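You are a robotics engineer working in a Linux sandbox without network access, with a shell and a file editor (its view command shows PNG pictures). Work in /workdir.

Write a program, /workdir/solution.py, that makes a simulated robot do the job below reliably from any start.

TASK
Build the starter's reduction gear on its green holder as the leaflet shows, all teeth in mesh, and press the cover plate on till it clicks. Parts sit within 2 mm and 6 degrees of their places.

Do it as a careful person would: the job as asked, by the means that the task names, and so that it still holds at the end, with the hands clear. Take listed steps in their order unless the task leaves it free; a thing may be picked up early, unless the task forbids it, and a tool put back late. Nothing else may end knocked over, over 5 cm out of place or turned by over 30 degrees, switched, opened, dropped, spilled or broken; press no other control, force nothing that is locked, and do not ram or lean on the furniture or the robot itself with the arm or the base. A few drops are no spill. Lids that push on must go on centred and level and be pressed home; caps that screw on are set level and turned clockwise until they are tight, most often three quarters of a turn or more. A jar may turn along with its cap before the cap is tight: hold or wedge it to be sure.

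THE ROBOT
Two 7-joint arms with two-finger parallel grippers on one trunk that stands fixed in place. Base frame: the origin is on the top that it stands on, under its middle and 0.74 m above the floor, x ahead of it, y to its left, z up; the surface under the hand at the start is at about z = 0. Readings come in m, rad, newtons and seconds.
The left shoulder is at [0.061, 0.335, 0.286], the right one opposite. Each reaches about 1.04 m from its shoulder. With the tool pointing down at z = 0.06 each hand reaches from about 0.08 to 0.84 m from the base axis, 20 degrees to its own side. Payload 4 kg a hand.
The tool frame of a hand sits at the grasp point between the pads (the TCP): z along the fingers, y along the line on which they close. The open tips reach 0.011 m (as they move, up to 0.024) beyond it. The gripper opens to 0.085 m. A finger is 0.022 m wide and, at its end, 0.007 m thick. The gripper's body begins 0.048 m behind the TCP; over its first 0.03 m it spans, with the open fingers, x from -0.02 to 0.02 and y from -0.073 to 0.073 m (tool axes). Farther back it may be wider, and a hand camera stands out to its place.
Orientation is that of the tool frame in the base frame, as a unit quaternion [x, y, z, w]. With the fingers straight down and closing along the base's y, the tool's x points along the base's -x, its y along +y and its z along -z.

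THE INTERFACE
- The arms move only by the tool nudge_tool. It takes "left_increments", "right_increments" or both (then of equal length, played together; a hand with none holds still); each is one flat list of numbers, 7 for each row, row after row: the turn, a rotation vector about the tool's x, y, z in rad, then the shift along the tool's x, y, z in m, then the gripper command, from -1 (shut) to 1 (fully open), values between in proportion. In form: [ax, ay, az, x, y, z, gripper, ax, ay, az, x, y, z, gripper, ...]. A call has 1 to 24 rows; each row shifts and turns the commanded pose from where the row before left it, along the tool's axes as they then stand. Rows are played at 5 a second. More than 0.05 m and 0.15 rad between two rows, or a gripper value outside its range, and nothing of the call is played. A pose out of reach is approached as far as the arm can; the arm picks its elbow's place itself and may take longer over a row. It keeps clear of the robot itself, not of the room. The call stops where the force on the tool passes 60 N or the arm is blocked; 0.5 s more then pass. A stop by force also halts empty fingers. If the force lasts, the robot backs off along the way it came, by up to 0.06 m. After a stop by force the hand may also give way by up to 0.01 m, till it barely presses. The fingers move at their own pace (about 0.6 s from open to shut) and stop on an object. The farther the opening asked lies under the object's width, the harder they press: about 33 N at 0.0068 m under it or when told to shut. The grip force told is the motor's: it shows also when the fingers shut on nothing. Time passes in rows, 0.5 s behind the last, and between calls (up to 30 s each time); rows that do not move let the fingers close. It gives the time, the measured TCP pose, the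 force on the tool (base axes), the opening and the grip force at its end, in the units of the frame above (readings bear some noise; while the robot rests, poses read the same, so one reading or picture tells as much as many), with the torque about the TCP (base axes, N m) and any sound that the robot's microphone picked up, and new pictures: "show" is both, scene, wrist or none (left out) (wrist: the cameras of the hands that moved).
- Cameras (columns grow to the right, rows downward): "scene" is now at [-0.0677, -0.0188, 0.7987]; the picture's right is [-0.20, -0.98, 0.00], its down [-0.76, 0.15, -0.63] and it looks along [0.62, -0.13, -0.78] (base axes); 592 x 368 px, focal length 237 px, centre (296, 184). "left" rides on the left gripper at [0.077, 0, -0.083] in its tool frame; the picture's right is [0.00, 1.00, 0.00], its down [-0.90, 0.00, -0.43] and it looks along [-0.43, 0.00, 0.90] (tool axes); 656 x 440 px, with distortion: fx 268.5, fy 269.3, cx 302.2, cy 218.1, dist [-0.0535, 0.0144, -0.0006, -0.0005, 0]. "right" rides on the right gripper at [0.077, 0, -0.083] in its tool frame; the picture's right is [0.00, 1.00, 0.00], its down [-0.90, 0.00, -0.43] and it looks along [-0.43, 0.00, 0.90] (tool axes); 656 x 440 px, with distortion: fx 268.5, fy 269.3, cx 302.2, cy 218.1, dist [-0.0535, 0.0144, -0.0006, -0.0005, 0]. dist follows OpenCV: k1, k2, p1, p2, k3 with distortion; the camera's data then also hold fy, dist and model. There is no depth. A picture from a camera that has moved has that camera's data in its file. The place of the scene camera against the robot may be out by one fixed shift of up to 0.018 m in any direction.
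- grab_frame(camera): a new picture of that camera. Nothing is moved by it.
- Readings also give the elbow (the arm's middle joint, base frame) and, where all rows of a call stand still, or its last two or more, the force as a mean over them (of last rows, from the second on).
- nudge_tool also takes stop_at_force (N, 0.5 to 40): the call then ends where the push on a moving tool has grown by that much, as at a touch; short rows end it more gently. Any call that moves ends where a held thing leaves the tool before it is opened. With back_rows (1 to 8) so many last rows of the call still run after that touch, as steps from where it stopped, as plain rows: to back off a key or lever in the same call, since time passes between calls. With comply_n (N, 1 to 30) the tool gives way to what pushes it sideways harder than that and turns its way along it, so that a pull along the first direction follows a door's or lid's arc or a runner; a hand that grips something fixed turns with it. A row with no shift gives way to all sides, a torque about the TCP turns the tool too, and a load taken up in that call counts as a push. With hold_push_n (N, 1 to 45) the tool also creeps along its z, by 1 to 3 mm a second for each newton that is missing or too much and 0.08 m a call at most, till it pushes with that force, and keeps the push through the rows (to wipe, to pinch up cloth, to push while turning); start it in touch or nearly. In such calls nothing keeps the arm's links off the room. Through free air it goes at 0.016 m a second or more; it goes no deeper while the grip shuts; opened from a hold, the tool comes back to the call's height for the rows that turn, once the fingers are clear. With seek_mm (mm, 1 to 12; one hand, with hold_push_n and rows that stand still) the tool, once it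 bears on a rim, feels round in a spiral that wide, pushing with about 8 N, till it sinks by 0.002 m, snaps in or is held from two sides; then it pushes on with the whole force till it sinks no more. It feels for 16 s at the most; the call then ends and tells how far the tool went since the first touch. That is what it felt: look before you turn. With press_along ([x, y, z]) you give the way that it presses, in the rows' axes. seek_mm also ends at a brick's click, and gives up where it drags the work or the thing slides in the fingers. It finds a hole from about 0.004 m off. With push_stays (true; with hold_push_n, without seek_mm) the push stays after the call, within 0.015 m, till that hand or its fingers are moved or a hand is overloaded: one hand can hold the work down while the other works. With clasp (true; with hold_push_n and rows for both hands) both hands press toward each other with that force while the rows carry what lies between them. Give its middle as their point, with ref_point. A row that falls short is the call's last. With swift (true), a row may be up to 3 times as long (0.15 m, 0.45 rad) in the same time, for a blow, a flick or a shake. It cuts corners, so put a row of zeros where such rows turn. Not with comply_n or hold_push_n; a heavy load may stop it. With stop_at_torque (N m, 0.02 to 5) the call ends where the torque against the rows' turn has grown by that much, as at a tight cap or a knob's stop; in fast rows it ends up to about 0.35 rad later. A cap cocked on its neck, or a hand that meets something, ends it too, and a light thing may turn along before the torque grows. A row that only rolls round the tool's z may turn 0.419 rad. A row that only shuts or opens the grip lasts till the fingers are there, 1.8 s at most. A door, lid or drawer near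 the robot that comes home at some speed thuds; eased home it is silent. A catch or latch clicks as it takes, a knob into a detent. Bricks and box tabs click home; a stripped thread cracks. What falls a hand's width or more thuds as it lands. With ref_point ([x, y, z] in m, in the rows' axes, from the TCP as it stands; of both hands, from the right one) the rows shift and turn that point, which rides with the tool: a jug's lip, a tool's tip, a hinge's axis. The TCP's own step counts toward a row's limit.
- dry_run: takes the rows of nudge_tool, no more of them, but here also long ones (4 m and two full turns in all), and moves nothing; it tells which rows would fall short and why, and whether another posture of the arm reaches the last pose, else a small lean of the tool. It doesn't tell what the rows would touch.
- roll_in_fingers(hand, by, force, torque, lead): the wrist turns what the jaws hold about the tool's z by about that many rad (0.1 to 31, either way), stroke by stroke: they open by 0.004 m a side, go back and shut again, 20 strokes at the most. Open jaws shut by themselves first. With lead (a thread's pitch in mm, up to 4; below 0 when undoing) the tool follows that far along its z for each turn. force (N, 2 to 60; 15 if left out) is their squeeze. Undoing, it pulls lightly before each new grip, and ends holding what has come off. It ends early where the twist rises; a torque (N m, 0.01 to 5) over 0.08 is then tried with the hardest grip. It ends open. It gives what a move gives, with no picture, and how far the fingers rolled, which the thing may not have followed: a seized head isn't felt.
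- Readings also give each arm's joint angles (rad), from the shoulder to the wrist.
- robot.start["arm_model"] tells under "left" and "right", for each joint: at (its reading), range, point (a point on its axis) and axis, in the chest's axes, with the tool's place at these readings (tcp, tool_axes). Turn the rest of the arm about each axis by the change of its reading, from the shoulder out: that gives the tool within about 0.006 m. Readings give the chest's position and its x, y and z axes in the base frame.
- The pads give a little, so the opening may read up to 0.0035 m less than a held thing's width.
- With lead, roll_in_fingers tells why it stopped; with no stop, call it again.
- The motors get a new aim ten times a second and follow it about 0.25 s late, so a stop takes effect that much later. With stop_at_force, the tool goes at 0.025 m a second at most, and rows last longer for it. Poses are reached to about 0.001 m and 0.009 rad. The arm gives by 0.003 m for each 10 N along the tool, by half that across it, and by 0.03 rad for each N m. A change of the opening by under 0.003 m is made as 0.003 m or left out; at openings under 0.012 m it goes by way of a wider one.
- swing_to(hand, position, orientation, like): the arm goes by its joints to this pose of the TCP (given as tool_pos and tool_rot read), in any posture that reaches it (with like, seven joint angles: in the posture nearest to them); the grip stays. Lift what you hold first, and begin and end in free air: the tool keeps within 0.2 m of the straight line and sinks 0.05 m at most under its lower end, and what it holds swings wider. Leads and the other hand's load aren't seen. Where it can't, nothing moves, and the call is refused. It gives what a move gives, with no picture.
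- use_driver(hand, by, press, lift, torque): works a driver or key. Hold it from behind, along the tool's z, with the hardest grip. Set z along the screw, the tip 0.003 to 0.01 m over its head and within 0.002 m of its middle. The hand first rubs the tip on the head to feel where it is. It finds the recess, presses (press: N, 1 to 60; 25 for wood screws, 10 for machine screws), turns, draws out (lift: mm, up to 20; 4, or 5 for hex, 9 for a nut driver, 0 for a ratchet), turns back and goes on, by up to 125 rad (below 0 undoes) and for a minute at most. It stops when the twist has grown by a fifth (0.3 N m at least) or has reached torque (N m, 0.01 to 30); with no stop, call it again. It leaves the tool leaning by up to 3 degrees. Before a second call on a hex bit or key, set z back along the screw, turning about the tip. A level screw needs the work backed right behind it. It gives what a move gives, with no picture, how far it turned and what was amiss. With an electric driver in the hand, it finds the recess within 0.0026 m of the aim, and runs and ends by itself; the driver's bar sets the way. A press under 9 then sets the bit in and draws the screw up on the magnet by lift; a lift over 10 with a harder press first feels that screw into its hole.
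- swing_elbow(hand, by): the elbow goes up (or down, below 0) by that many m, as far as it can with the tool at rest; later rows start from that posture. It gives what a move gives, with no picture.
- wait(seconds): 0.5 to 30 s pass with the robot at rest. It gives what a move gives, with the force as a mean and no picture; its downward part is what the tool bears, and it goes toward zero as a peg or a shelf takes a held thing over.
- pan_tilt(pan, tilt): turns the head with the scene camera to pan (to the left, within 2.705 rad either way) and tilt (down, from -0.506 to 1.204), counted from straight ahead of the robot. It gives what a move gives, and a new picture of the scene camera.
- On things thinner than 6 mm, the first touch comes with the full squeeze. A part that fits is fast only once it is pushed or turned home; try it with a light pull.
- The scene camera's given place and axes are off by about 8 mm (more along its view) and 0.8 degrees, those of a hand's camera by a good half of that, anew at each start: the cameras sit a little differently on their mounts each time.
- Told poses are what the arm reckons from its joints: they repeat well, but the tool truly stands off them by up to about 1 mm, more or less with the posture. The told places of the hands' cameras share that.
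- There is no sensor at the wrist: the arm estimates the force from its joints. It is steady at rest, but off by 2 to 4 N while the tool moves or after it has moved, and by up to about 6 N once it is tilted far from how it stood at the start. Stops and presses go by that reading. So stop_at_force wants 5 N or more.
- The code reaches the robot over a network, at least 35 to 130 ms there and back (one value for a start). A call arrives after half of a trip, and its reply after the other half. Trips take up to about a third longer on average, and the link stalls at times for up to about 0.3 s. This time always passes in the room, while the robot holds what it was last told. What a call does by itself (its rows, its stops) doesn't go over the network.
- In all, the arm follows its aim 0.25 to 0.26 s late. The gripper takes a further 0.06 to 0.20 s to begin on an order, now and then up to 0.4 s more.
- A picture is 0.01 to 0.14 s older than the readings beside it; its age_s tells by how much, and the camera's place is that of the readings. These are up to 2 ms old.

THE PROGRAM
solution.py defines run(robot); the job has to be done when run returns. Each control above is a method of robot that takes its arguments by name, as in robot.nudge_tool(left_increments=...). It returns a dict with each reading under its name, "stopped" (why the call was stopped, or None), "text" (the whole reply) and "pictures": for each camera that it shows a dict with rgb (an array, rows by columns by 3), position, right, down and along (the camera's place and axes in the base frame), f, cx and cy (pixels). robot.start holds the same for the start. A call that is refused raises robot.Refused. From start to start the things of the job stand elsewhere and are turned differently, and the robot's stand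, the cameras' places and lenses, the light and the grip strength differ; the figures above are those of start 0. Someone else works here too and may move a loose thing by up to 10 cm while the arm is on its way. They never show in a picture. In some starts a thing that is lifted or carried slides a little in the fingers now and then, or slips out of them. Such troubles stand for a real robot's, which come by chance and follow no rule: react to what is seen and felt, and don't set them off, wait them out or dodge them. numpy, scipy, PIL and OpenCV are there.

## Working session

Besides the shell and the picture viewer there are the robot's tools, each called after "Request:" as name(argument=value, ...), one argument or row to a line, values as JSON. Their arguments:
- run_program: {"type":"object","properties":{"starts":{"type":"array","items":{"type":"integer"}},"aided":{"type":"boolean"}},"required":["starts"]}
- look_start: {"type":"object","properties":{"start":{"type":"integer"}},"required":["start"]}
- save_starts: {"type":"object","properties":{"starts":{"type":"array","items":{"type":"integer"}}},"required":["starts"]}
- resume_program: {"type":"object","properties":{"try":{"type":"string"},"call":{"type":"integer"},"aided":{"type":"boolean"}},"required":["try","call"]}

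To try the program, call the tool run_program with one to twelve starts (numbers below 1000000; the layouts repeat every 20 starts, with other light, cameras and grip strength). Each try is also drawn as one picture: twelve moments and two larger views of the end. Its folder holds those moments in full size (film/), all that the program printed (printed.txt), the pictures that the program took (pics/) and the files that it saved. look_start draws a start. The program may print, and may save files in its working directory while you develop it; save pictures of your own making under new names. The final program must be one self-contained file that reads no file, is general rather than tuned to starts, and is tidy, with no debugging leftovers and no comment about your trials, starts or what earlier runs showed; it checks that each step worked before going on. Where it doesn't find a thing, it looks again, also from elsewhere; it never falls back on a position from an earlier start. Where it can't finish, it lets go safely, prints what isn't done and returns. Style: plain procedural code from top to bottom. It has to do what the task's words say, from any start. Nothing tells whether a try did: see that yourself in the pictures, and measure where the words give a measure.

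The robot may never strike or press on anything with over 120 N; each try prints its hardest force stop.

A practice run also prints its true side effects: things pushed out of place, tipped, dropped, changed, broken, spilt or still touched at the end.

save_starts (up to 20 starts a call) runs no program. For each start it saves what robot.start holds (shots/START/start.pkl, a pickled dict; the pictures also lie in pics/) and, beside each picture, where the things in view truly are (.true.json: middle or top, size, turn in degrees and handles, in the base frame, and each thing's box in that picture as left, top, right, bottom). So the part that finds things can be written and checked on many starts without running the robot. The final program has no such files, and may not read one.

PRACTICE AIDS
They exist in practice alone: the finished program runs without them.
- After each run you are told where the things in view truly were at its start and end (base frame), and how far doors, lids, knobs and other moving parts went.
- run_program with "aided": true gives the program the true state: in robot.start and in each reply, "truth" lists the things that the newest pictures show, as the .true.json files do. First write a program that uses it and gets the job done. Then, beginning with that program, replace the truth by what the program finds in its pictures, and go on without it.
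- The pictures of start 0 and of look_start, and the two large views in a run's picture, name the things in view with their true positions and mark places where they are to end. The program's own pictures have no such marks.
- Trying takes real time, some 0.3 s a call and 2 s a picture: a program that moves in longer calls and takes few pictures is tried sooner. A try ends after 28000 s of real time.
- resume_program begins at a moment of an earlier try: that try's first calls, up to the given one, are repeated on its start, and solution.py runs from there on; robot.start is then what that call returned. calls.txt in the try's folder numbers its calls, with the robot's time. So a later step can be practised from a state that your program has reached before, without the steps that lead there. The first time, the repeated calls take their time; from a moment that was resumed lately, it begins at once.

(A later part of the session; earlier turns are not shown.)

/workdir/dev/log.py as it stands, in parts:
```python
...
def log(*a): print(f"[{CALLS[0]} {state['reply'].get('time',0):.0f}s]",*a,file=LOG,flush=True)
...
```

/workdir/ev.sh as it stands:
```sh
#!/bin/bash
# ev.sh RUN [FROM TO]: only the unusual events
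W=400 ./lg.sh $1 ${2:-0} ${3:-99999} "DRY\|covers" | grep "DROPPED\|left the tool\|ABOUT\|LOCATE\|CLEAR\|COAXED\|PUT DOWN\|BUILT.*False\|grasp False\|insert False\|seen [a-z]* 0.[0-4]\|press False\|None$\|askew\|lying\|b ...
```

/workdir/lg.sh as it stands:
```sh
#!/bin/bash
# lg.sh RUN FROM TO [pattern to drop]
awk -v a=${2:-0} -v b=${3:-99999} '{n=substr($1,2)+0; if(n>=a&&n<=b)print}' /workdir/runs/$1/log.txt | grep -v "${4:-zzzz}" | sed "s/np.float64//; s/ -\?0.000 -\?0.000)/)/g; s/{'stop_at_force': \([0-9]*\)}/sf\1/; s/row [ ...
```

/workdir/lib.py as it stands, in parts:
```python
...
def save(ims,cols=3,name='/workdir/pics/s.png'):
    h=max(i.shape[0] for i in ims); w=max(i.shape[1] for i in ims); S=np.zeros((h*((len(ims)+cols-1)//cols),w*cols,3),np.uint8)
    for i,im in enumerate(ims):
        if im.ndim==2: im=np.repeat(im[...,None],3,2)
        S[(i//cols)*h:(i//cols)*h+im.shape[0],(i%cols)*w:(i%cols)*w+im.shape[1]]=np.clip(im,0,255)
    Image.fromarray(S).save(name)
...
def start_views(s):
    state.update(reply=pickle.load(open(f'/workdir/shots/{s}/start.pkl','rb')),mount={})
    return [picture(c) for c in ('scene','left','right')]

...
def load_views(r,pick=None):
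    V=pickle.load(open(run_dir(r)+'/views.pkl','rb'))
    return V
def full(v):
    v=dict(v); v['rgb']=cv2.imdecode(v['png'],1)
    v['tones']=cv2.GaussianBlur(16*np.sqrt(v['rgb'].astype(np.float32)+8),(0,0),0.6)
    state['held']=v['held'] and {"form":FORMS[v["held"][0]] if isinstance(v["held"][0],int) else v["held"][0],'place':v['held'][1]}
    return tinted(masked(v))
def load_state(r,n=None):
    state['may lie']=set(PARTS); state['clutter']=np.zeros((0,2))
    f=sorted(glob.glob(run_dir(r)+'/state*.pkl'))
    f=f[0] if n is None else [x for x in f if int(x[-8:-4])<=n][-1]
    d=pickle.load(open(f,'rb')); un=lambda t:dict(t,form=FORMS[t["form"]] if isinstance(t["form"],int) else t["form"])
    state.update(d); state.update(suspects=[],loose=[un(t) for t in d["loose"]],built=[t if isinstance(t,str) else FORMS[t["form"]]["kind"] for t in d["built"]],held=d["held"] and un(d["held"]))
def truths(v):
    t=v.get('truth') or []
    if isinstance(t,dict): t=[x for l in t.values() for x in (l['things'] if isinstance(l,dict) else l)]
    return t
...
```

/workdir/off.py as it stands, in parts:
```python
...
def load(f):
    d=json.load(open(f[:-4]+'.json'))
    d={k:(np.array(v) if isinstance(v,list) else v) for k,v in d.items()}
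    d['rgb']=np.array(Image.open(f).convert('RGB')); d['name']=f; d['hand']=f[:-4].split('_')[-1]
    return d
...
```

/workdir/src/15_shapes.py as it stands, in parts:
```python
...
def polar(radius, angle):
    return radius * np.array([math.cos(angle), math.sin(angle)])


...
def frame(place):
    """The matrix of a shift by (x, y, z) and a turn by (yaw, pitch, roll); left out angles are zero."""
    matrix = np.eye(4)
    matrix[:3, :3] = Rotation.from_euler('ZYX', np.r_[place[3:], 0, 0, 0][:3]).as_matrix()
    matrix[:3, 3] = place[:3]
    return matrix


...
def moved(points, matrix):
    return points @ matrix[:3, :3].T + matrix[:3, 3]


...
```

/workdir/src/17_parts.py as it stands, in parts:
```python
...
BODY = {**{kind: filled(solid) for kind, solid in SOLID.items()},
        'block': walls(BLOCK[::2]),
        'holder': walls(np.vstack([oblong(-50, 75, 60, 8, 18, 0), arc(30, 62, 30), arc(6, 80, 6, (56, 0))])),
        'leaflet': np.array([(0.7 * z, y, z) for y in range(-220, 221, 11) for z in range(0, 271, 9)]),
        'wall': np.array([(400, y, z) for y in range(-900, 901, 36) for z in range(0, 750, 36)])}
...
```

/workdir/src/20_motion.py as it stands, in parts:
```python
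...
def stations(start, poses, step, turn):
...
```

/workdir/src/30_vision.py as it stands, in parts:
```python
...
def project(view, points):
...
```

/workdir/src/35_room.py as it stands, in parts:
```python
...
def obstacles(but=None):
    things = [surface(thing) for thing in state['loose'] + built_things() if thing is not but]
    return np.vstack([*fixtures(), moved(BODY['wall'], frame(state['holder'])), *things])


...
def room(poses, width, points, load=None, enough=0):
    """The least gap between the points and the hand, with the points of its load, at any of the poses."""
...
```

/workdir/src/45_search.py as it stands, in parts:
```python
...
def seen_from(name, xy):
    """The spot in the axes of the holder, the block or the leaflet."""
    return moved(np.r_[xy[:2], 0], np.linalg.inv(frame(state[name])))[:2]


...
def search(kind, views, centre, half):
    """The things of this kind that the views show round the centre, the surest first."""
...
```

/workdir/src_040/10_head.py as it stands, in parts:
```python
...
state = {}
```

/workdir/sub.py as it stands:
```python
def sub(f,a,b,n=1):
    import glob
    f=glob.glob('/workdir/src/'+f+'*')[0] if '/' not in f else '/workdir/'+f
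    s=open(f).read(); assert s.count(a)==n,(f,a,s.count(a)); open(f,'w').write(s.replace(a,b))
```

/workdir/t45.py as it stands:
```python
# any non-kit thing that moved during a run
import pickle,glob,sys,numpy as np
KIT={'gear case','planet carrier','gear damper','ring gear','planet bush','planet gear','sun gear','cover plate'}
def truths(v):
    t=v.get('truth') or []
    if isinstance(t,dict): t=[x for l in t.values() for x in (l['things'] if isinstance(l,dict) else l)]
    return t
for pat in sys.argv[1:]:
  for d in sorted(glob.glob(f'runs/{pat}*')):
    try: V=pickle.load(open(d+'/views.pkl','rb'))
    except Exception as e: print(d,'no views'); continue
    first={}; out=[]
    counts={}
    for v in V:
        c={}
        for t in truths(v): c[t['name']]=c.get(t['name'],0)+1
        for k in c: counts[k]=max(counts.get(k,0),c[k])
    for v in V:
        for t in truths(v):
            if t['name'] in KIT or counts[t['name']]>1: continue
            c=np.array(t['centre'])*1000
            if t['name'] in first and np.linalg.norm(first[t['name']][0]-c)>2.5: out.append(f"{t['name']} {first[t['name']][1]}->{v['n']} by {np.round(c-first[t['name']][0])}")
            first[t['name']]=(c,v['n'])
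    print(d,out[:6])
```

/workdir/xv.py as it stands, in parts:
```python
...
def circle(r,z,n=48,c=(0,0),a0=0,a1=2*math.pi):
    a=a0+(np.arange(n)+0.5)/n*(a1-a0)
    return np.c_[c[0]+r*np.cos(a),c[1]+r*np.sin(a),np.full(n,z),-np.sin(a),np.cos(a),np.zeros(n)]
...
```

```bash
cd /workdir && cat > t44.py <<'EOF'
from lib import *
r='041_start52'
load_state(r,324)
V=load_views(r)
ims=[]
def wire(v,im,L):
  for sl,col in ((0.7,(255,0,0)),(0.5,(0,0,255)),(0.36,(0,200,0))):
    for y in (-210,210):
        P=moved(np.array([(sl*z,y,z) for z in range(0,266,5)]),frame(L))
        P=P[(P-v['eye'])@v['axes'][:,2]>20]
        for q in project(v,P): cv2.circle(im,(int(q[0]),int(q[1])),1,col,-1)
L=np.array([530-96.5,29,0,0.017])
for n in (5,9,299,306):
    v=full([v for v in V if v['n']==n][0])
    im=v['rgb'].copy(); wire(v,im,L); ims.append(im)
v=start_views(12)[0]; im=v['rgb'].copy(); wire(v,im,L); ims.append(im)
v=start_views(18)[0]; im=v['rgb'].copy(); a=math.radians(-134+90); wire(v,im,np.r_[np.array([487,-119])-polar(96.5,a),0,a]); ims.append(im)
save(ims,2)
EOF
python t44.py; awk '$1>=84 && $1<=123' runs/040_start49/joints.txt | cut -c1-150
```

```text
84 r move (359.2 -39.4 181.0 | 0.526 -0.002 -0.001) [ 0.59  0.41 -0.24  1.79  0.12  0.95  2.79] [ 0.2  -0.24  0.67]
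86 r move (368.1 -59.6 180.9 | -1.071 0.002 -0.004) [ 0.81  0.38  0.12  1.82 -0.06  0.94  1.42] [ 0.17 -0.22  0.68]
88 r move (164.9 -710.1 209.6 | -3.244 0.004 -0.004) [-0.62  0.41  0.94  1.84 -0.38  1.08  1.61] [ 0.2  -0.44  0.67]
90 ELBOW swing_elbow left [-0.49  0.5   1.18  1.84 -0.51  1.15  1.75] [-0.73  0.37  0.78  1.84 -0.29  1.05  1.52] None
92 l move (329.1 211.3 134.8 | 4.184 0.002 0.001) [ 1.03  0.29  0.77  2.26 -0.32  0.69 -1.09] [0.13 0.23 0.69]
94 ELBOW swing_elbow left [ 1.03  0.29  0.77  2.26 -0.32  0.69 -1.09] [ 0.76  0.25  0.42  2.25 -0.16  0.66 -1.26] None
96 l move (367.8 278.7 119.4 | 4.192 -0.001 0.002) [ 0.51  0.33  0.43  2.23 -0.23  0.63 -0.96] [0.18 0.27 0.68]
97 l move (367.8 278.0 99.2 | 4.192 -0.001 0.002) [ 0.48  0.38  0.4   2.25 -0.28  0.56 -0.92] [0.2  0.26 0.68]
98 l set_fingers (368.0 277.9 99.5 | 4.192 -0.000 0.004) [ 0.48  0.38  0.4   2.25 -0.28  0.56 -0.92] [0.2  0.26 0.68]
99 l move (368.0 278.5 135.0 | 4.192 -0.000 0.004) [ 0.53  0.29  0.45  2.2  -0.2   0.68 -0.99] [0.17 0.27 0.69]
101 l move (328.8 211.6 134.8 | 4.192 -0.000 0.004) [ 0.76  0.25  0.41  2.25 -0.16  0.66 -1.27] [0.14 0.26 0.69]
104 l move (368.2 278.8 120.3 | 4.168 -0.004 -0.005) [ 0.5   0.33  0.42  2.22 -0.23  0.64 -0.94] [0.18 0.27 0.68]
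105 l move (367.4 278.5 99.5 | 4.168 -0.003 -0.002) [ 0.47  0.38  0.39  2.24 -0.27  0.56 -0.9 ] [0.2  0.26 0.68]
106 l set_fingers (367.5 278.4 99.8 | 4.168 -0.003 -0.002) [ 0.47  0.38  0.39  2.24 -0.27  0.56 -0.9 ] [0.2  0.26 0.68]
107 l move (368.0 278.3 135.7 | 4.168 -0.002 -0.001) [ 0.52  0.29  0.44  2.2  -0.19  0.69 -0.97] [0.17 0.27 0.69]
109 l move (327.6 212.1 135.1 | 4.170 0.004 -0.002) [ 0.75  0.25  0.4   2.25 -0.15  0.66 -1.27] [0.14 0.26 0.69]
112 l move (367.9 278.7 120.1 | 4.192 0.004 -0.002) [ 0.5   0.33  0.42  2.22 -0.22  0.63 -0.98] [0.18 0.27 0.68]
113 l move (367.5 277.9 99.4 | 4.191 0.004 -0.002) [ 0.47  0.38  0.39  2.25 -0.26  0.56 -0.94] [0.2  0.26 0.68]
114 l set_fingers (367.7 277.8 99.7 | 4.191 0.004 0.000) [ 0.47  0.38  0.39  2.25 -0.26  0.56 -0.94] [0.2  0.26 0.68]
115 l move (368.1 278.4 135.0 | 4.192 0.004 0.000) [ 0.52  0.29  0.44  2.2  -0.18  0.68 -1.01] [0.17 0.27 0.69]
117 l move (165.9 711.1 208.8 | 3.240 0.002 0.002) [-1.43  0.32 -0.16  1.81  0.06  1.01  1.15] [0.07 0.46 0.68]
118 ELBOW swing_elbow right [-0.63  0.41  0.94  1.84 -0.38  1.08  1.61] [-1.02  0.32  0.37  1.83 -0.14  1.02  1.35] None
120 r move (571.1 -58.6 165.8 | -3.244 0.004 -0.004) [ 0.57  0.75  0.17  1.22 -0.12  1.18 -0.5 ] [ 0.3  -0.18  0.59]
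121 r move (317.9 282.9 148.0 | -3.242 0.002 0.004) [ 1.23  1.01  0.19  0.74 -0.16  1.41 -1.2 ] [0.18 0.   0.51]
123 r move (366.1 278.8 150.0 | -3.242 -0.004 -0.004) [ 1.15  1.06  0.18  0.61 -0.17  1.48 -1.15] [0.22 0.   0.49]
```

View /workdir/pics/s.png

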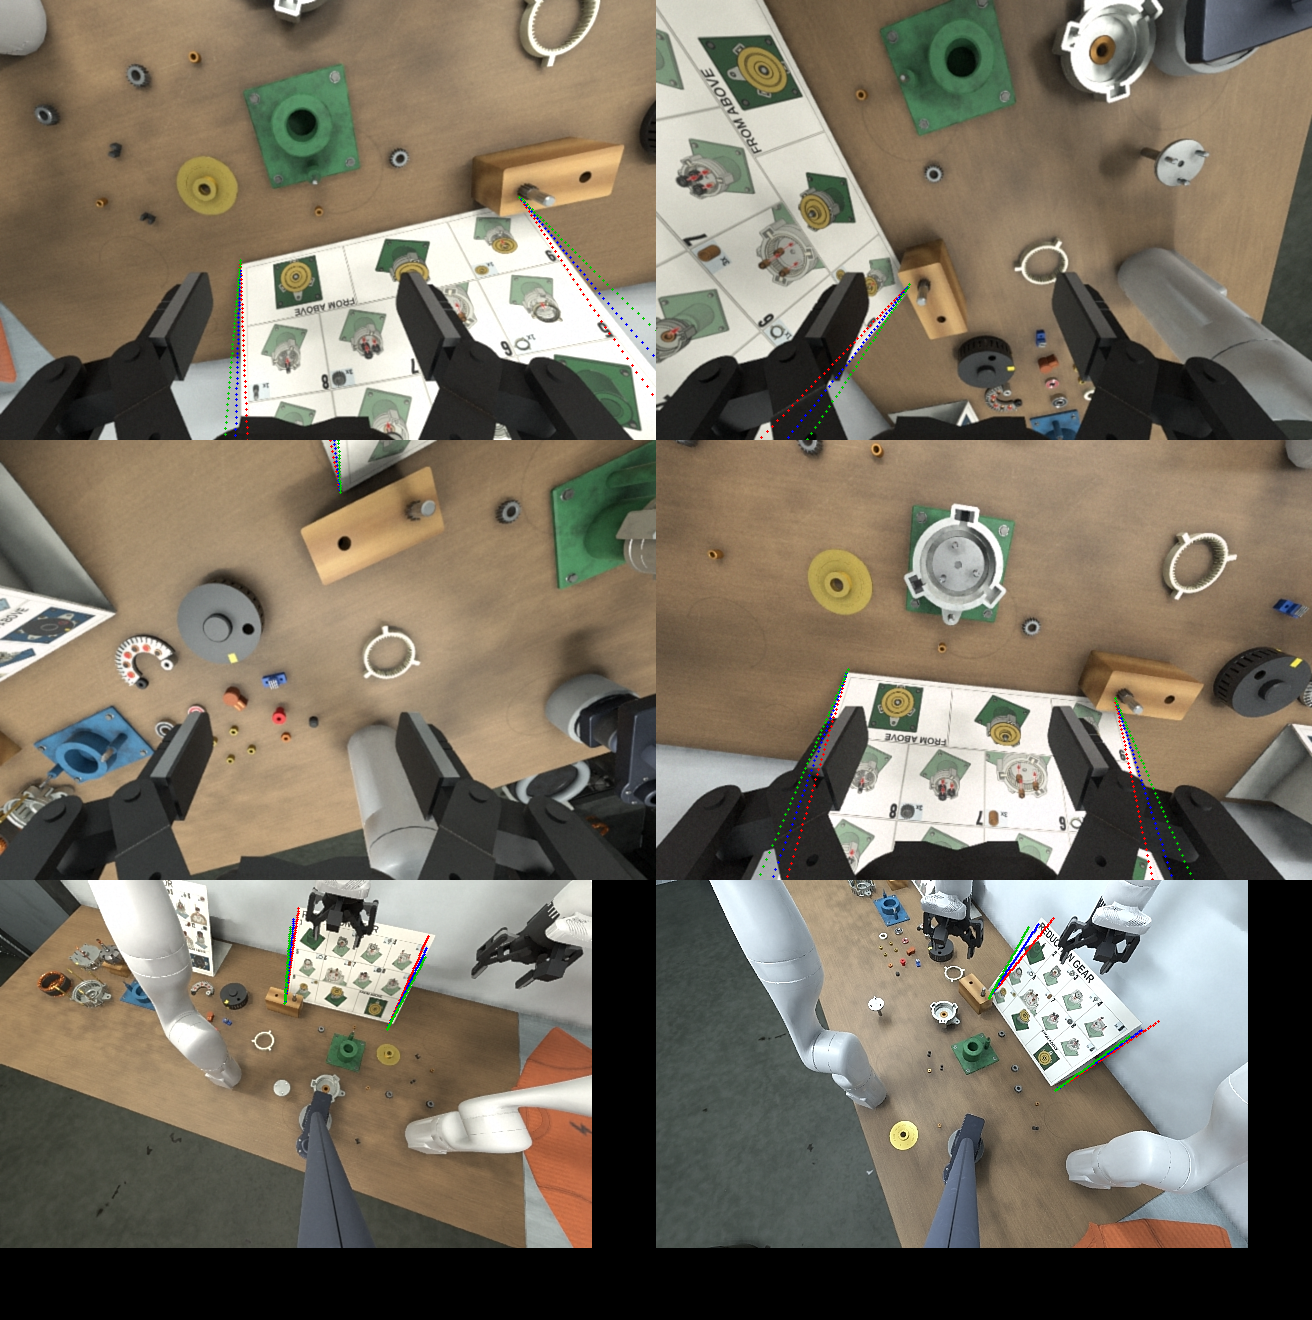

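```bash
cd /workdir && cat > t47.py <<'EOF'
from lib import *
# leaflets and parts in the holder's axes, per layout
seen=set()
for d in sorted(glob.glob('runs/0[34][0-2]_start*')):
    s=int(d.split('start')[1])%20
    if s in seen: continue
    try: V=pickle.load(open(d+'/views.pkl','rb')); load_state(d[5:],70)
    except Exception as e: continue
    seen.add(s); th={}
    for v in V:
        for t in truths(v):
            if 'leaf' in t['name']: th.setdefault(t['name'],t)
    print(s,state['holder'],{n:(np.round(seen_from('holder',np.array(t['centre'])*1000)),t['yaw']) for n,t in th.items()},'found',np.round(seen_from('holder',state['leaflet'])+[96,0]))
EOF
python t47.py | sort -n; for r in 029_start12:187:222 031_start18:629:634 040_start42:549:554; do IFS=: read a b c <<< $r; echo $a; awk -v b=$b -v c=$c '$1>=b && $1<=c' runs/$a/joints.txt | cut -c1-70; done
```

```text
0 [357.51 -38.87   0.17   0.  ] {'gear leaflet': (array([268.,  36.]), -91.0)} found [269.  35.]
1 [357.41 -40.27  -0.64  -0.  ] {'gear leaflet': (array([262.,  18.]), -94.0)} found [263.  25.]
2 [306.98  10.17  -1.35  -0.  ] {'gear leaflet': (array([274.,  -9.]), -89.0)} found [276. -10.]
3 [357.28  10.45  -0.67   0.  ] {'gear leaflet': (array([275.,  30.]), -90.0)} found [279.  30.]
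4 [356.28  60.34  -0.69   0.  ] {'gear leaflet': (array([275.,  -1.]), -90.0)} found [274.   0.]
5 [306.59   9.96  -1.1    0.  ] {'gear leaflet': (array([274.,  -1.]), -90.0)} found [273.  -7.]
6 [356.28 -39.18  -0.63   0.  ] {'gear leaflet': (array([268.,  14.]), -92.0)} found [269.  20.]
7 [306.1  -89.45  -0.68   0.  ] {'gear leaflet': (array([271.,  34.]), -90.0)} found [271.  33.]
8 [306.9    9.95  -0.8    0.  ] {'gear leaflet': (array([274.,  -0.]), -90.0)} found [274.   3.]
9 [357.74 -39.94  -0.65   0.  ] {'gear leaflet': (array([268.,   4.]), -89.0)} found [269.   3.]
10 [357.   -40.24  -0.88  -0.  ] {'gear leaflet': (array([274.,   1.]), -90.0)} found [276.  -5.]
11 [307.67  10.18  -0.17   0.  ] {'gear leaflet': (array([273.,  -1.]), -90.0)} found [276.   0.]
12 [256.79 -40.2   -0.65   0.  ] {'gear leaflet': (array([274.,  69.]), -89.0)} found [276.  63.]
13 [357.51  60.36  -0.25  -0.  ] {'gear leaflet': (array([273.,  -0.]), -90.0)} found [276.   2.]
14 [357.21  10.63  -0.72  -0.  ] {'gear leaflet': (array([274.,  -1.]), -90.0)} found [274.  -0.]
15 [357.08  59.8   -1.25   0.  ] {'gear leaflet': (array([265.,  16.]), -90.0)} found [266.  15.]
16 [356.91 -39.89  -0.85   0.  ] {'gear leaflet': (array([274.,  -0.]), -90.0)} found [274.   0.]
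17 [356.79  10.15  -0.63   0.  ] {'gear leaflet': (array([274.,  -0.]), -90.0)} found [274.   0.]
18 [294.97  72.8   -0.84  -0.78] {'gear leaflet': (array([271.,  -0.]), -134.0)} found [272. -39.]
19 [356.93  10.26  -0.64  -0.  ] {'gear leaflet': (array([274.,  -0.]), -90.0)} found [274.  -0.]
029_start12
187 l go (214.4 -15.1 134.9 | 2.620 0.002 -0.001) [ 1.33  0.4   0.25  
189 l go (267.5 656.1 208.3 | 3.166 -0.000 0.006) [-0.44  0.35  0.76  
190 l go (163.4 710.8 210.4 | 3.248 0.002 -0.004) [-0.69  0.38  0.83  
192 ELBOW right [-0.59  0.43  0.98  1.84 -0.4   1.09  1.64] [-0.89  0.
194 r go (420.8 1.2 154.8 | -2.447 0.006 0.000) [ 0.81  0.57  0.1   1.
195 r go (172.1 193.1 135.9 | -2.211 -0.001 -0.003) [ 1.36  0.69  0.01
198 r go (218.6 255.1 120.2 | -2.266 0.000 0.000) [ 1.33  0.86  0.05  
199 r grasp (217.7 255.6 44.0 | -2.266 0.000 0.000) [ 1.33  0.96  0.04
200 r grasp (217.8 255.5 23.4 | -2.266 0.000 0.000) [ 1.32  0.99  0.04
201 r grasp (217.8 255.6 23.7 | -2.266 0.000 0.000) [ 1.32  0.99  0.04
202 r grasp (217.4 255.5 32.0 | -2.266 0.000 0.000) [ 1.33  0.98  0.04
203 r grasp (217.6 255.7 135.6 | -2.266 0.000 0.000) [ 1.32  0.85  0.0
205 r go (257.0 -40.1 134.8 | -3.134 0.000 -0.002) [ 1.19  0.35  0.28 
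206 r insert (257.9 -39.8 120.2 | -3.132 0.000 -0.002) [ 1.18  0.38  0
207 r trim (257.2 -40.1 120.9 | -3.132 0.000 -0.002) [ 1.18  0.38  0.2
208 r trim (257.2 -40.1 121.0 | -3.132 0.000 -0.002) [ 1.18  0.38  0.2
209 r insert (257.0 -40.3 113.8 | -3.132 0.000 -0.002) [ 1.17  0.39  0
210 r insert (256.7 -40.4 109.2 | -3.140 0.000 -0.002) [ 1.17  0.41  0
211 r withdraw (256.7 -40.4 109.1 | -3.140 0.002 0.006) [ 1.18  0.41  
212 r withdraw (256.4 -40.6 134.4 | -3.140 0.002 0.006) [ 1.2   0.35  
213 r press_home (256.5 -40.6 134.3 | -3.140 0.002 0.008) [ 1.2   0.35
214 r press_home (256.8 -40.1 122.8 | -3.140 0.000 -0.002) [ 1.18  0.3
215 r press_home (256.9 -39.4 111.3 | -3.140 0.000 -0.002) [ 1.17  0.4
216 r withdraw (257.0 -39.3 111.3 | -3.140 0.000 -0.002) [ 1.17  0.4  
217 r withdraw (257.1 -39.5 135.1 | -3.140 0.000 -0.004) [ 1.19  0.35 
219 r go (207.5 -40.0 134.9 | -3.140 0.000 -0.004) [ 1.3   0.3   0.26 
222 r go (301.3 -45.6 134.8 | -3.140 0.000 -0.002) [ 1.06  0.39  0.27 
031_start18
630 r go (339.5 -329.6 265.0 | -2.700 0.002 -0.002) [ 1.07 -0.07  1.03
632 r go (70.8 -208.5 265.1 | -2.358 0.003 0.003) [ 1.45 -0.44 -0.02  
634 r go (534.0 19.8 134.3 | -2.356 0.001 0.003) [ 0.86  0.83  0.45  1
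040_start42
549 l move (308.3 12.0 146.3 | 0.526 -0.002 -0.001) [ 0.45  0.51 -0.64
551 l move (295.3 29.1 146.2 | 2.127 0.002 0.003) [ 0.72  0.4  -0.23  
554 l move (533.6 228.3 135.8 | 0.549 -0.001 -0.004) [-0.16  0.67 -0.5
```

```bash
cd /workdir && cp -r src src_041 && python - <<'EOF'
from sub import sub
sub('17', "'leaflet': np.array([(0.7 * z, y, z) for y", "'leaflet': np.array([(0.55 * z, y, z) for y")
sub('20', """    bow = np.linspace((radius[0], bearing[0]), (radius[-1], bearing[-1]), 7)
""", """    bow = np.linspace((radius[0], bearing[0]), (radius[-1], bearing[-1]), 7)
    bow[1:-1, 0] = np.minimum(bow[1:-1, 0], 400)
""")
sub('35', """    start, points = state['aim'][hand], obstacles(but)
""", """    berth = moved(BODY['leaflet'] * (1, 1.2, 1.08) - (15, 0, 0), frame(state['leaflet']))  # a touch would shift it
    start, points = state['aim'][hand], np.vstack([obstacles(but), berth])
""")
sub('35', "free = room(stations(way[0], way[1:], 30, 0.3), state", "free = room(stations(way[0], way[1:], 30, 0.3)[1:], state")
EOF
cat dev/drop.py; cat > t48.py <<'EOF'
import pickle,glob,sys,re,numpy as np
KEY={'case':'gear case','carrier':'planet carrier','ring':'ring gear','cover':'cover plate','sun':'sun gear'}
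def truths(v):
    t=v.get('truth') or []
    if isinstance(t,dict): t=[x for l in t.values() for x in (l['things'] if isinstance(l,dict) else l)]
    return t
for d in sorted(glob.glob('runs/0[234]*')):
    try: V=pickle.load(open(d+'/views.pkl','rb')); L=open(d+'/log.txt').read().split('\n')
    except Exception as e: continue
    order=['case','carrier']+['damper']*3+['ring']+['bush']*3+['planet']*3+['sun','cover']; k=0
    for l in L:
        if 'BUILT' in l and 'True' in l: k+=1
        if ('DROPPED' in l or 'left the tool' in l) and k<14 and order[k] in('case','ring','cover'):
            n=int(l[1:].split()[0]); after=[(t['centre'],t['tilt']) for v in V if v['n']>n+1 for t in truths(v) if t['name']==KEY[order[k]]][:1]
            print(d[5:],order[k],'forced' if 'DROPPED' in l else 'NATURAL',re.search(r'\(.*?\)',l).group(0),after)
EOF
python t48.py
```

```text
# practice only: lets parts fall on purpose, to try the recovery
_rng=np.random.default_rng(); _plan={'at':None}
_bi_drop=build_in
def build_in(kind):
    big=PARTS[kind]['count']==1
    _plan['at']=None
    if _rng.random()<(0.42 if big else 0.22): _plan['at']=_rng.choice(['grasp','seat'],p=[0.4,0.6]); _plan['share']=_rng.uniform(0.15,1.0)
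    return _bi_drop(kind)
_play_drop=play
def play(hand,path,**o):
    names=[sys._getframe(i).f_code.co_name for i in range(1,6)]
    here='grasp' if names[1]=='grasp' else 'seat' if names[1]=='go' and 'seat' in names else None
    if state['held'] and _plan['at'] and here==_plan['at'] and len(path)>4 and not o.get('stop_at_force'):
        _plan['at']=None; k=max(1,int(_plan['share']*(len(path)-1))-3); path=path[:k+3]
        rows=increments(hand,path)[hand+'_increments']; w=state['width'][hand]
        for i in range(k-1,len(path)-1): rows[7*i+6]=float(min(1,2*(state['held']['width']+9)/OPEN-1))
        state['reply']=state['robot'].nudge_tool(**{hand+'_increments':rows},show='none')
        state['aim'][hand]=measured(hand)
        _play_drop(hand,[state['aim'][hand]]*4,show='none')
        log('DROPPED',state['held']['form']['kind'],here,fmt(measured(hand)),'w %.1f'%opening(hand))
        return 'dropped'
    return _play_drop(hand,path,**o)
026_start18 case NATURAL (322.1 47.9 129.0 | -2.358 0.003 -0.003) [([0.297, 0.071, 0.077], 12)]
029_start12 cover NATURAL (257.2 -40.7 137.1 | 1.049 -0.001 0.006) [([0.257, -0.04, 0.099], 0)]
029_start3 case NATURAL (357.5 10.0 126.6 | -2.318 0.003 -0.003) [([0.364, 0.01, 0.07], 0)]
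029_start5 case NATURAL (234.9 108.3 156.3 | -1.797 0.006 -0.001) [([0.249, 0.12, 0.022], 0)]
029_start8 ring NATURAL (307.3 9.7 134.6 | -2.087 -0.000 -0.007) [([0.292, 0.028, 0.099], 0)]
031_start15 case NATURAL (356.9 60.3 128.9 | 0.520 -0.004 -0.001) [([0.364, 0.06, 0.07], 0)]
032_start24 cover NATURAL (446.2 -78.0 124.1 | 3.140 0.004 -0.000) [([0.447, -0.079, 0.007], 0)]
032_start25 case NATURAL (235.1 109.3 131.4 | -1.799 0.004 -0.002) [([0.199, 0.125, 0.022], 0)]
032_start25 case NATURAL (243.2 115.7 167.9 | -0.702 0.001 0.004) [([0.21, 0.108, 0.022], 0)]
038_start18 case NATURAL (278.2 61.8 172.1 | -1.891 -0.627 0.555) [([0.3, 0.068, 0.07], 0)]
040_start40 ring forced (412.9 7.4 135.5 | -2.152 -0.002 -0.001) [([0.463, 0.056, 0.007], 0)]
040_start40 cover forced (461.2 -368.3 106.2 | -3.144 0.000 0.000) [([0.461, -0.368, 0.007], 0)]
040_start41 case NATURAL (226.7 129.4 166.9 | -2.215 0.004 -0.004) [([0.236, 0.123, 0.022], 0)]
040_start41 ring forced (335.1 180.8 134.7 | -2.188 0.001 -0.002) [([0.321, 0.269, 0.007], 0)]
040_start43 case forced (292.3 72.0 166.9 | -3.591 0.000 0.002) [([0.269, 0.17, 0.022], 0)]
040_start44 case forced (241.2 108.0 167.8 | -1.365 0.002 -0.001) [([0.233, 0.134, 0.022], 0)]
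040_start45 case NATURAL (307.3 10.9 125.7 | -4.710 -0.001 -0.001) [([0.314, 0.01, 0.07], 0)]
040_start47 cover forced (346.3 -203.5 154.6 | -2.435 0.002 0.001) [([0.372, -0.28, 0.007], 0)]
040_start48 ring forced (180.5 317.4 93.8 | -3.759 -0.001 -0.002) [([0.176, 0.317, 0.007], 0)]
040_start49 ring forced (177.8 254.5 31.9 | -2.259 0.005 0.003) [([0.172, 0.255, 0.007], 0)]
040_start50 case forced (265.5 45.8 64.2 | -2.997 0.004 0.002) [([0.364, -0.04, 0.07], 0)]
040_start50 case NATURAL (344.7 -5.8 138.8 | 0.520 -0.024 0.006) [([0.364, -0.04, 0.07], 0)]
040_start51 ring NATURAL (306.8 12.0 134.7 | 1.052 0.001 -0.002) [([0.29, 0.017, 0.099], 0)]
041_start53 case forced (302.0 160.3 167.9 | -1.015 0.001 -0.003) [([0.304, 0.2, 0.022], 0)]
041_start53 cover forced (247.9 -273.5 36.7 | 1.038 0.006 -0.003) [([0.248, -0.273, 0.007], 0)]
041_start54 case forced (326.4 197.4 64.9 | -2.163 -0.007 0.001) [([0.244, 0.222, 0.022], 0)]
041_start54 ring forced (363.7 82.6 134.9 | 2.342 0.003 -0.003) [([0.368, 0.158, 0.007], 0)]
041_start56 cover NATURAL (394.3 -165.8 147.9 | 1.040 0.006 -0.006) [([0.402, -0.171, 0.007], 0)]
041_start56 cover NATURAL (401.4 -170.9 153.9 | 3.491 0.006 0.003) [([0.403, -0.175, 0.007], 0)]
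041_start56 cover forced (379.7 -107.3 154.1 | 3.505 0.000 0.000) [([0.402, -0.173, 0.007], 0)]
041_start57 case forced (262.6 218.0 65.8 | -2.294 0.000 0.000) [([0.363, 0.015, 0.079], 16)]
041_start57 case NATURAL (349.5 46.5 114.5 | -2.917 -0.004 -0.000) [([0.363, 0.015, 0.079], 16)]
041_start58 case forced (397.5 175.6 64.0 | -3.380 -0.001 0.006) [([0.384, 0.224, 0.022], 0)]
041_start58 ring forced (435.4 148.8 135.6 | 2.786 0.000 0.000) [([0.477, 0.29, 0.007], 180)]
041_start58 ring NATURAL (294.9 72.4 128.9 | 2.360 0.000 0.000) [([0.3, 0.074, 0.087], 180)]
041_start59 ring forced (263.7 316.4 93.5 | -2.351 -0.001 -0.003) [([0.264, 0.31, 0.007], 0)]
041_start60 cover forced (461.3 -368.0 106.9 | -3.138 0.000 0.000) [([0.461, -0.367, 0.007], 0)]
041_start61 case forced (257.5 71.0 166.3 | -1.792 0.001 -0.002) [([0.255, 0.087, 0.022], 0)]
041_start62 case NATURAL (287.0 -23.4 130.0 | -0.526 -0.004 0.001) [([0.155, 0.011, 0.022], 180)]
041_start62 ring forced (304.9 263.0 135.0 | 1.442 -0.004 0.005) [([0.304, 0.353, 0.007], 0)]
041_start63 ring forced (230.4 103.9 135.3 | -3.140 -0.004 -0.000) [([0.162, 0.151, 0.007], 0)]
```

```bash
cd /workdir && W=170 ./ev.sh 041_start62 | head -50; cat src/47_askew.py
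```

```text
[49] case(206,203)0.80 carrier(431,45)0.75 carrier-lying(493,196)0.46 ring(304,348)0.94 sun(418,166)0.69 cover(410,-168)0.83 bush(210,12)0.87 bush(203,-234)0.88 bush(184,
[69] play move r (287 -23 130 | -0.526) w 0 SLIP
[69] insert False (-0 -0 25 | -0.003)
[77] LOCATE case 0.12 [198.69 -4.42 76.52] tilt 120 TRUE []
[77] CLEAR False
[82] ABOUT (287 -23 130 | -0.526) suspects (154,7)0.92
[88] LOCATE case 0.58 [157.36 3.98 22.98] tilt 179 TRUE [([0.155, 0.011, 0.022], 180)]
[89] choose case-askew (right, (164 -3 54 | -0.887 0.960 -0.020), 1, (32.0), np.float64(44.3), deep 9.5)
[110] PUT DOWN [119.95 149.41 59.76]
[118] ABOUT (119 149 59 | ) case(107,140)0.94 suspects 
[235] DROPPED damper seat (100 -101 142 | 2.634) w 0.0
[242] ABOUT (100 -101 142 | 2.634) damper(205,450)0.63 damper(175,-88)0.78 damper(45,-119)0.80 suspects (16,-304)0.39
[317] DROPPED ring seat (304 263 135 | 1.442) w 62.9
[324] ABOUT (304 263 135 | 1.442) ring(304,348)0.94 suspects 
[333] grasp False w 82 None
[410] DROPPED bush seat (231 -158 142 | 1.397) w 3.6
[417] ABOUT (231 -158 142 | 1.397) bush(184,-194)0.95 bush(205,-233)0.94 suspects 
[461] DROPPED bush seat (265 -80 141 | 2.444) w 3.9
[469] LOCATE bush 0.09 [301.05 30.95 79.76] tilt 22 TRUE [([0.325, 0.005, 0.083], 0), ([0.303, 0.028, 0.083], 0)]
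[469] CLEAR False
[475] ABOUT (265 -80 141 | 2.444) bush-lying(225,-179)0.62 suspects (410,139)1.01 (438,157)0.87
[476] choose bush-lying (left, (225 -177 26 | 1.139), 2, 11.0, 23.0, deep 5.0)
[478] revisit bush-lying (225 -178 -0 | 1.139) -> (bush-lying, (225 -178 -0 | 1.184), (0.7))
[479] choose bush-lying (left, (225 -177 26 | 1.184), 2, 11.0, 23.0, deep 5.0)
[495] PUT DOWN None
[499] choose bush-lying (right, (151 -80 26 | -1.571 -0.800 0.000), 1, 11.0, 23.0, deep 2.0)
[502] revisit bush-lying (151 -95 -0 | 1.571) -> (bush-lying, (150 -96 -0 | 1.580), (0.84))
[503] choose bush-lying (right, (150 -81 26 | -1.562 -0.800 0.000), 1, 11.0, 23.0, deep 2.0)
[508] grasp False w 22 None
[510] revisit bush-lying (150 -96 -0 | 1.580) -> (bush-lying, (150 -96 -0 | 1.571), (0.82))
[511] choose bush-lying (right, (150 -81 26 | -1.571 -0.800 0.000), 1, 11.0, 23.0, deep 2.0)
[527] PUT DOWN None
[577] play move l (93 -185 110 | 0.042) w 15 SLIP
[583] ABOUT (93 -185 110 | 0.042) planet(308,-200)0.99 planet(53,-67)0.79 planet(94,-183)0.79 suspects 
[688] DROPPED sun seat (373 103 160 | 2.478) w 3.1
[696] LOCATE sun 0.18 [297.81 28.13 82 ] tilt 7 TRUE []
[696] CLEAR False
[701] ABOUT (373 103 160 | 2.478) sun(417,166)0.76 sun-lying(439,196)0.63 suspects 
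# ---------------------------------------------------------------- finding a part that lies askew

def middle(kind):
    return np.array([0, 0, (BODY[kind][:, 2].min() + BODY[kind][:, 2].max()) / 2])


def extent(kind):
    return float(np.linalg.norm(BODY[kind] - middle(kind), axis=1).max())


@functools.cache
def aspects(kind, count=200):
    """Directions all round the part, and the outline about its middle that it shows to each of them."""
    solid, step = SOLID[kind], extent(kind) / 14
    heights, bearings = np.linspace(-0.995, 0.995, count), 2.4 * np.arange(count)
    ways = np.array([(*polar(math.sqrt(1 - z * z), bearing), z) for z, bearing in zip(heights, bearings)])
    edges, outlines = sharp_edges(solid, step), []
    for way, bearing in zip(ways, bearings):
        lines = [edges]
        for piece in (piece for piece in solid if piece['round']):
            (_, _, low), (radius, _, high) = piece['corners']
            lines += [placed(edge((*xy, low), (*xy, high), math.ceil((high - low) / step)), piece['place'])
                      for xy in (polar(radius, bearing + TURN / 4), polar(radius, bearing - TURN / 4))]
        lines = np.vstack(lines)
        lines = lines[~inside(solid, lines[:, None, :3] + np.arange(0.5, 28)[:, None] * step * way).any(axis=1)]
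        outlines.append(lines[np.linspace(0, len(lines) - 1, 96).astype(int)])
    return ways, np.array(outlines) - np.r_[middle(kind), 0, 0, 0]


def outlines_in(view, kind, centres, turns, every=1):
    """What the part shows to the view with its middle at each of the centres, turned so: points and directions."""
    (ways, outlines), back = aspects(kind), turns.inv().as_matrix()
    outline = outlines[:, ::every][np.argmax(turns.inv().apply(view['eye'] - centres) @ ways.T, axis=1)]
    return outline[..., :3] @ back, outline[..., 3:] @ back


def agreement(kind, views, fields, centres, turns, every):
    """For each of these places of the part: how well its edges follow the views' grain and keep to likely pixels."""
    total = 0
    for thing in (thing for thing in built_things() if thing['form']['kind'] == kind):
        total = total - 9 * (np.linalg.norm(centres - thing['place'][:3] - middle(kind), axis=1) < 6)
    for view, field in zip(views, fields):
        points, directions = outlines_in(view, kind, centres, turns, every)
        pixels = project(view, points + centres[:, None])
        u, v = np.moveaxis(project(view, points + centres[:, None] + 0.2 * directions) - pixels, -1, 0)
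        first, second, likely = np.moveaxis(sample(field, pixels), -1, 0)
        length = np.hypot(u, v) + 1e-6
        edges = np.sum((first * (u * u - v * v) - second * 2 * u * v) / length, axis=1) / length.sum(axis=1)
        total = total + edges + 0.5 * likely.mean(axis=1)
    return total / len(views)


def any_side(kind):
    """The part's tint, lit or in shade."""
    return {'bush': BROWN, 'cover': YELLOW}.get(kind, METAL)


def unexplained(view):
    """The view with only those pixels clear that no known thing covers."""
    things = [surface(thing) for thing in state['loose'] + built_things() if thing['sure'] > 0.75]
    known = silhouette(view, things + ROBOT + [moved(BODY['leaflet'], frame(state['leaflet']))])
    return dict(view, clear=view['clear'] * (1 - cv2.dilate(known, np.ones((5, 5)))))


def marked(view, kind, before=None):
    """Marks the pixels that may show such a part: they have its tint, and have changed since the picture before."""
    likely = cv2.inRange(view['tints'], *any_side(kind)) / np.float32(255)
    if before:
        level = moved(arc(45, 85, 12)[:, :3], frame(state['holder']))
        warp, _ = cv2.findHomography(project(before, level), project(view, level))
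        old = cv2.warpPerspective(before['tones'], warp, likely.shape[::-1])
        change = cv2.GaussianBlur(np.log((view['tones'] + 1) / (old + 1)), (0, 0), 1.2)
        change -= np.median(overhead(dict(view, change=change), state['holder'], 45, 85, 2, 'change')[0], axis=(0, 1))
        likely *= np.clip(10 * np.linalg.norm(change, axis=2) - 0.6, 0, 1)
    return dict(view, likely=cv2.dilate(cv2.GaussianBlur(likely, (0, 0), 1), np.ones((5, 5))) * view['clear'])


def locate(kind, views, spot, half, feet):
    """The part, in any attitude, that the marked views show best near the spot, its foot between the two heights.

    Many places are drawn by lot; the best of them are jolted about ever more finely, and weeded out.
    """
    random, size = np.random.default_rng(len(state['misses'])), extent(kind)
    turns = Rotation.from_quat(random.normal(size=(30000, 4)))
    below = ((BODY[kind][::7] - middle(kind)) @ turns.as_matrix()[:, 2].T).min(axis=0)
    centres = np.c_[spot[:2] + random.uniform(-half, half, (len(turns), 2)), random.uniform(*feet, len(turns)) - below]
    for slack, kept in zip(np.geomspace(size / 4, 0.25, 14), np.geomspace(1500, 12, 14).astype(int)):
        fields, every = [], 3 if kept > 100 else 1
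        for view in views:
            blur = 0.8 * slack * view['f'] / np.linalg.norm(view['eye'] - centres[0])
            field = np.dstack([grain(view['tones']) * (1 + blur / 2), view['clear']]) * view['likely'][..., None]
            fields.append(cv2.GaussianBlur(field, (0, 0), blur))
        best = np.argsort(-agreement(kind, views, fields, centres, turns, every))[:kept]
        tries = 2000 * every // kept
        jolts = random.normal(size=(kept * tries, 6)) * random.uniform(0.2, 1.2, (kept * tries, 1)) * slack
        jolts[::tries] = 0
        centres = centres[best.repeat(tries)] + jolts[:, :3]
        turns = Rotation.from_rotvec(jolts[:, 3:] * 1.3 / size) * turns[best.repeat(tries)]
        scores = agreement(kind, views, fields, centres, turns, every).reshape(kept, tries)
        best = scores.argmax(axis=1) + tries * np.arange(kept)
        centres, turns, scores = centres[best], turns[best], scores.max(axis=1)
    best = [np.argmax(scores)]
    outlines = [np.concatenate(outlines_in(view, kind, centres[best], turns[best]), axis=2)[0] for view in views]
    place, sure = fit(lambda place: [(view, placed(outline, place)) for view, outline in zip(views, outlines)],
                      [*centres[best][0], 0, 0, 0], [1, 1, 1.5, *[1.5 / size] * 3], (2, 1.5, 1.5))
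    own = frame(place) @ frame([0, 0, 0, *turns[best].as_euler('ZYX')[0]]) @ frame(-middle(kind))
    own[2, 3] += 0.7  # rounded edges make a part look smaller, and so lower, than it is
    return askew(kind, own, sure * min(1, scores.max()))


def askew(kind, own, sure):
    """The thing whose own axes lie so, in a form made for the occasion."""
    if kind in ('bush', 'planet') and own[2, 2] < 0:
        own = own @ frame([0, 0, 12, 0, 0, TURN / 2])
    place = pose(*moved(middle(kind), own)[:2], state['holder'][2])
    origin, grips = np.linalg.inv(frame(place)) @ own, []
    for points, way, width in PINCHES[kind]:
        points, way = moved(points, origin), origin[:3, :3] @ way
        top = np.average(points, axis=0, weights=np.exp(points[:, 2]))
        grips += [(*top, math.atan2(-x, y), width, math.asin(z)) for x, y, z in (way, -way) if abs(z) < 0.72]
    return {'form': {'kind': kind, 'grips': grips, 'origin': place_of(origin)}, 'place': place, 'sure': sure}


def strangers(kind, views, centre, half):
    """Things round the centre that are not listed, and have about the tint and the size of such a part."""
    size, views = extent(kind), [unexplained(view) for view in views]
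    tints = [any_side(kind), WOOD, GREEN, ANY]
    (share, wood, green, seen), points = tint_shares(views, tints, centre, half, size / 3, 2.5)
    bare, seen = (along(part, arc(size + 15, 0, 90), 2.5) for part in (wood + green, seen))
    score = cv2.GaussianBlur(share, (0, 0), size / 6) * np.clip(5 * bare / (seen + 0.05) - 2.75, 0, 1)
    things = [{'form': STANDING[kind], 'place': points[cell], 'sure': 0.6 + score[cell] / 2}
              for cell in best_cells(score, round(size / 4), 0.2, 40)]
    things = [thing for thing in things if could_lie(thing['place']) and thing['place'][0] > -40]
    return sorted((thing for thing in things if not listed(thing, state['loose'])), key=promise, reverse=True)[:3]
```

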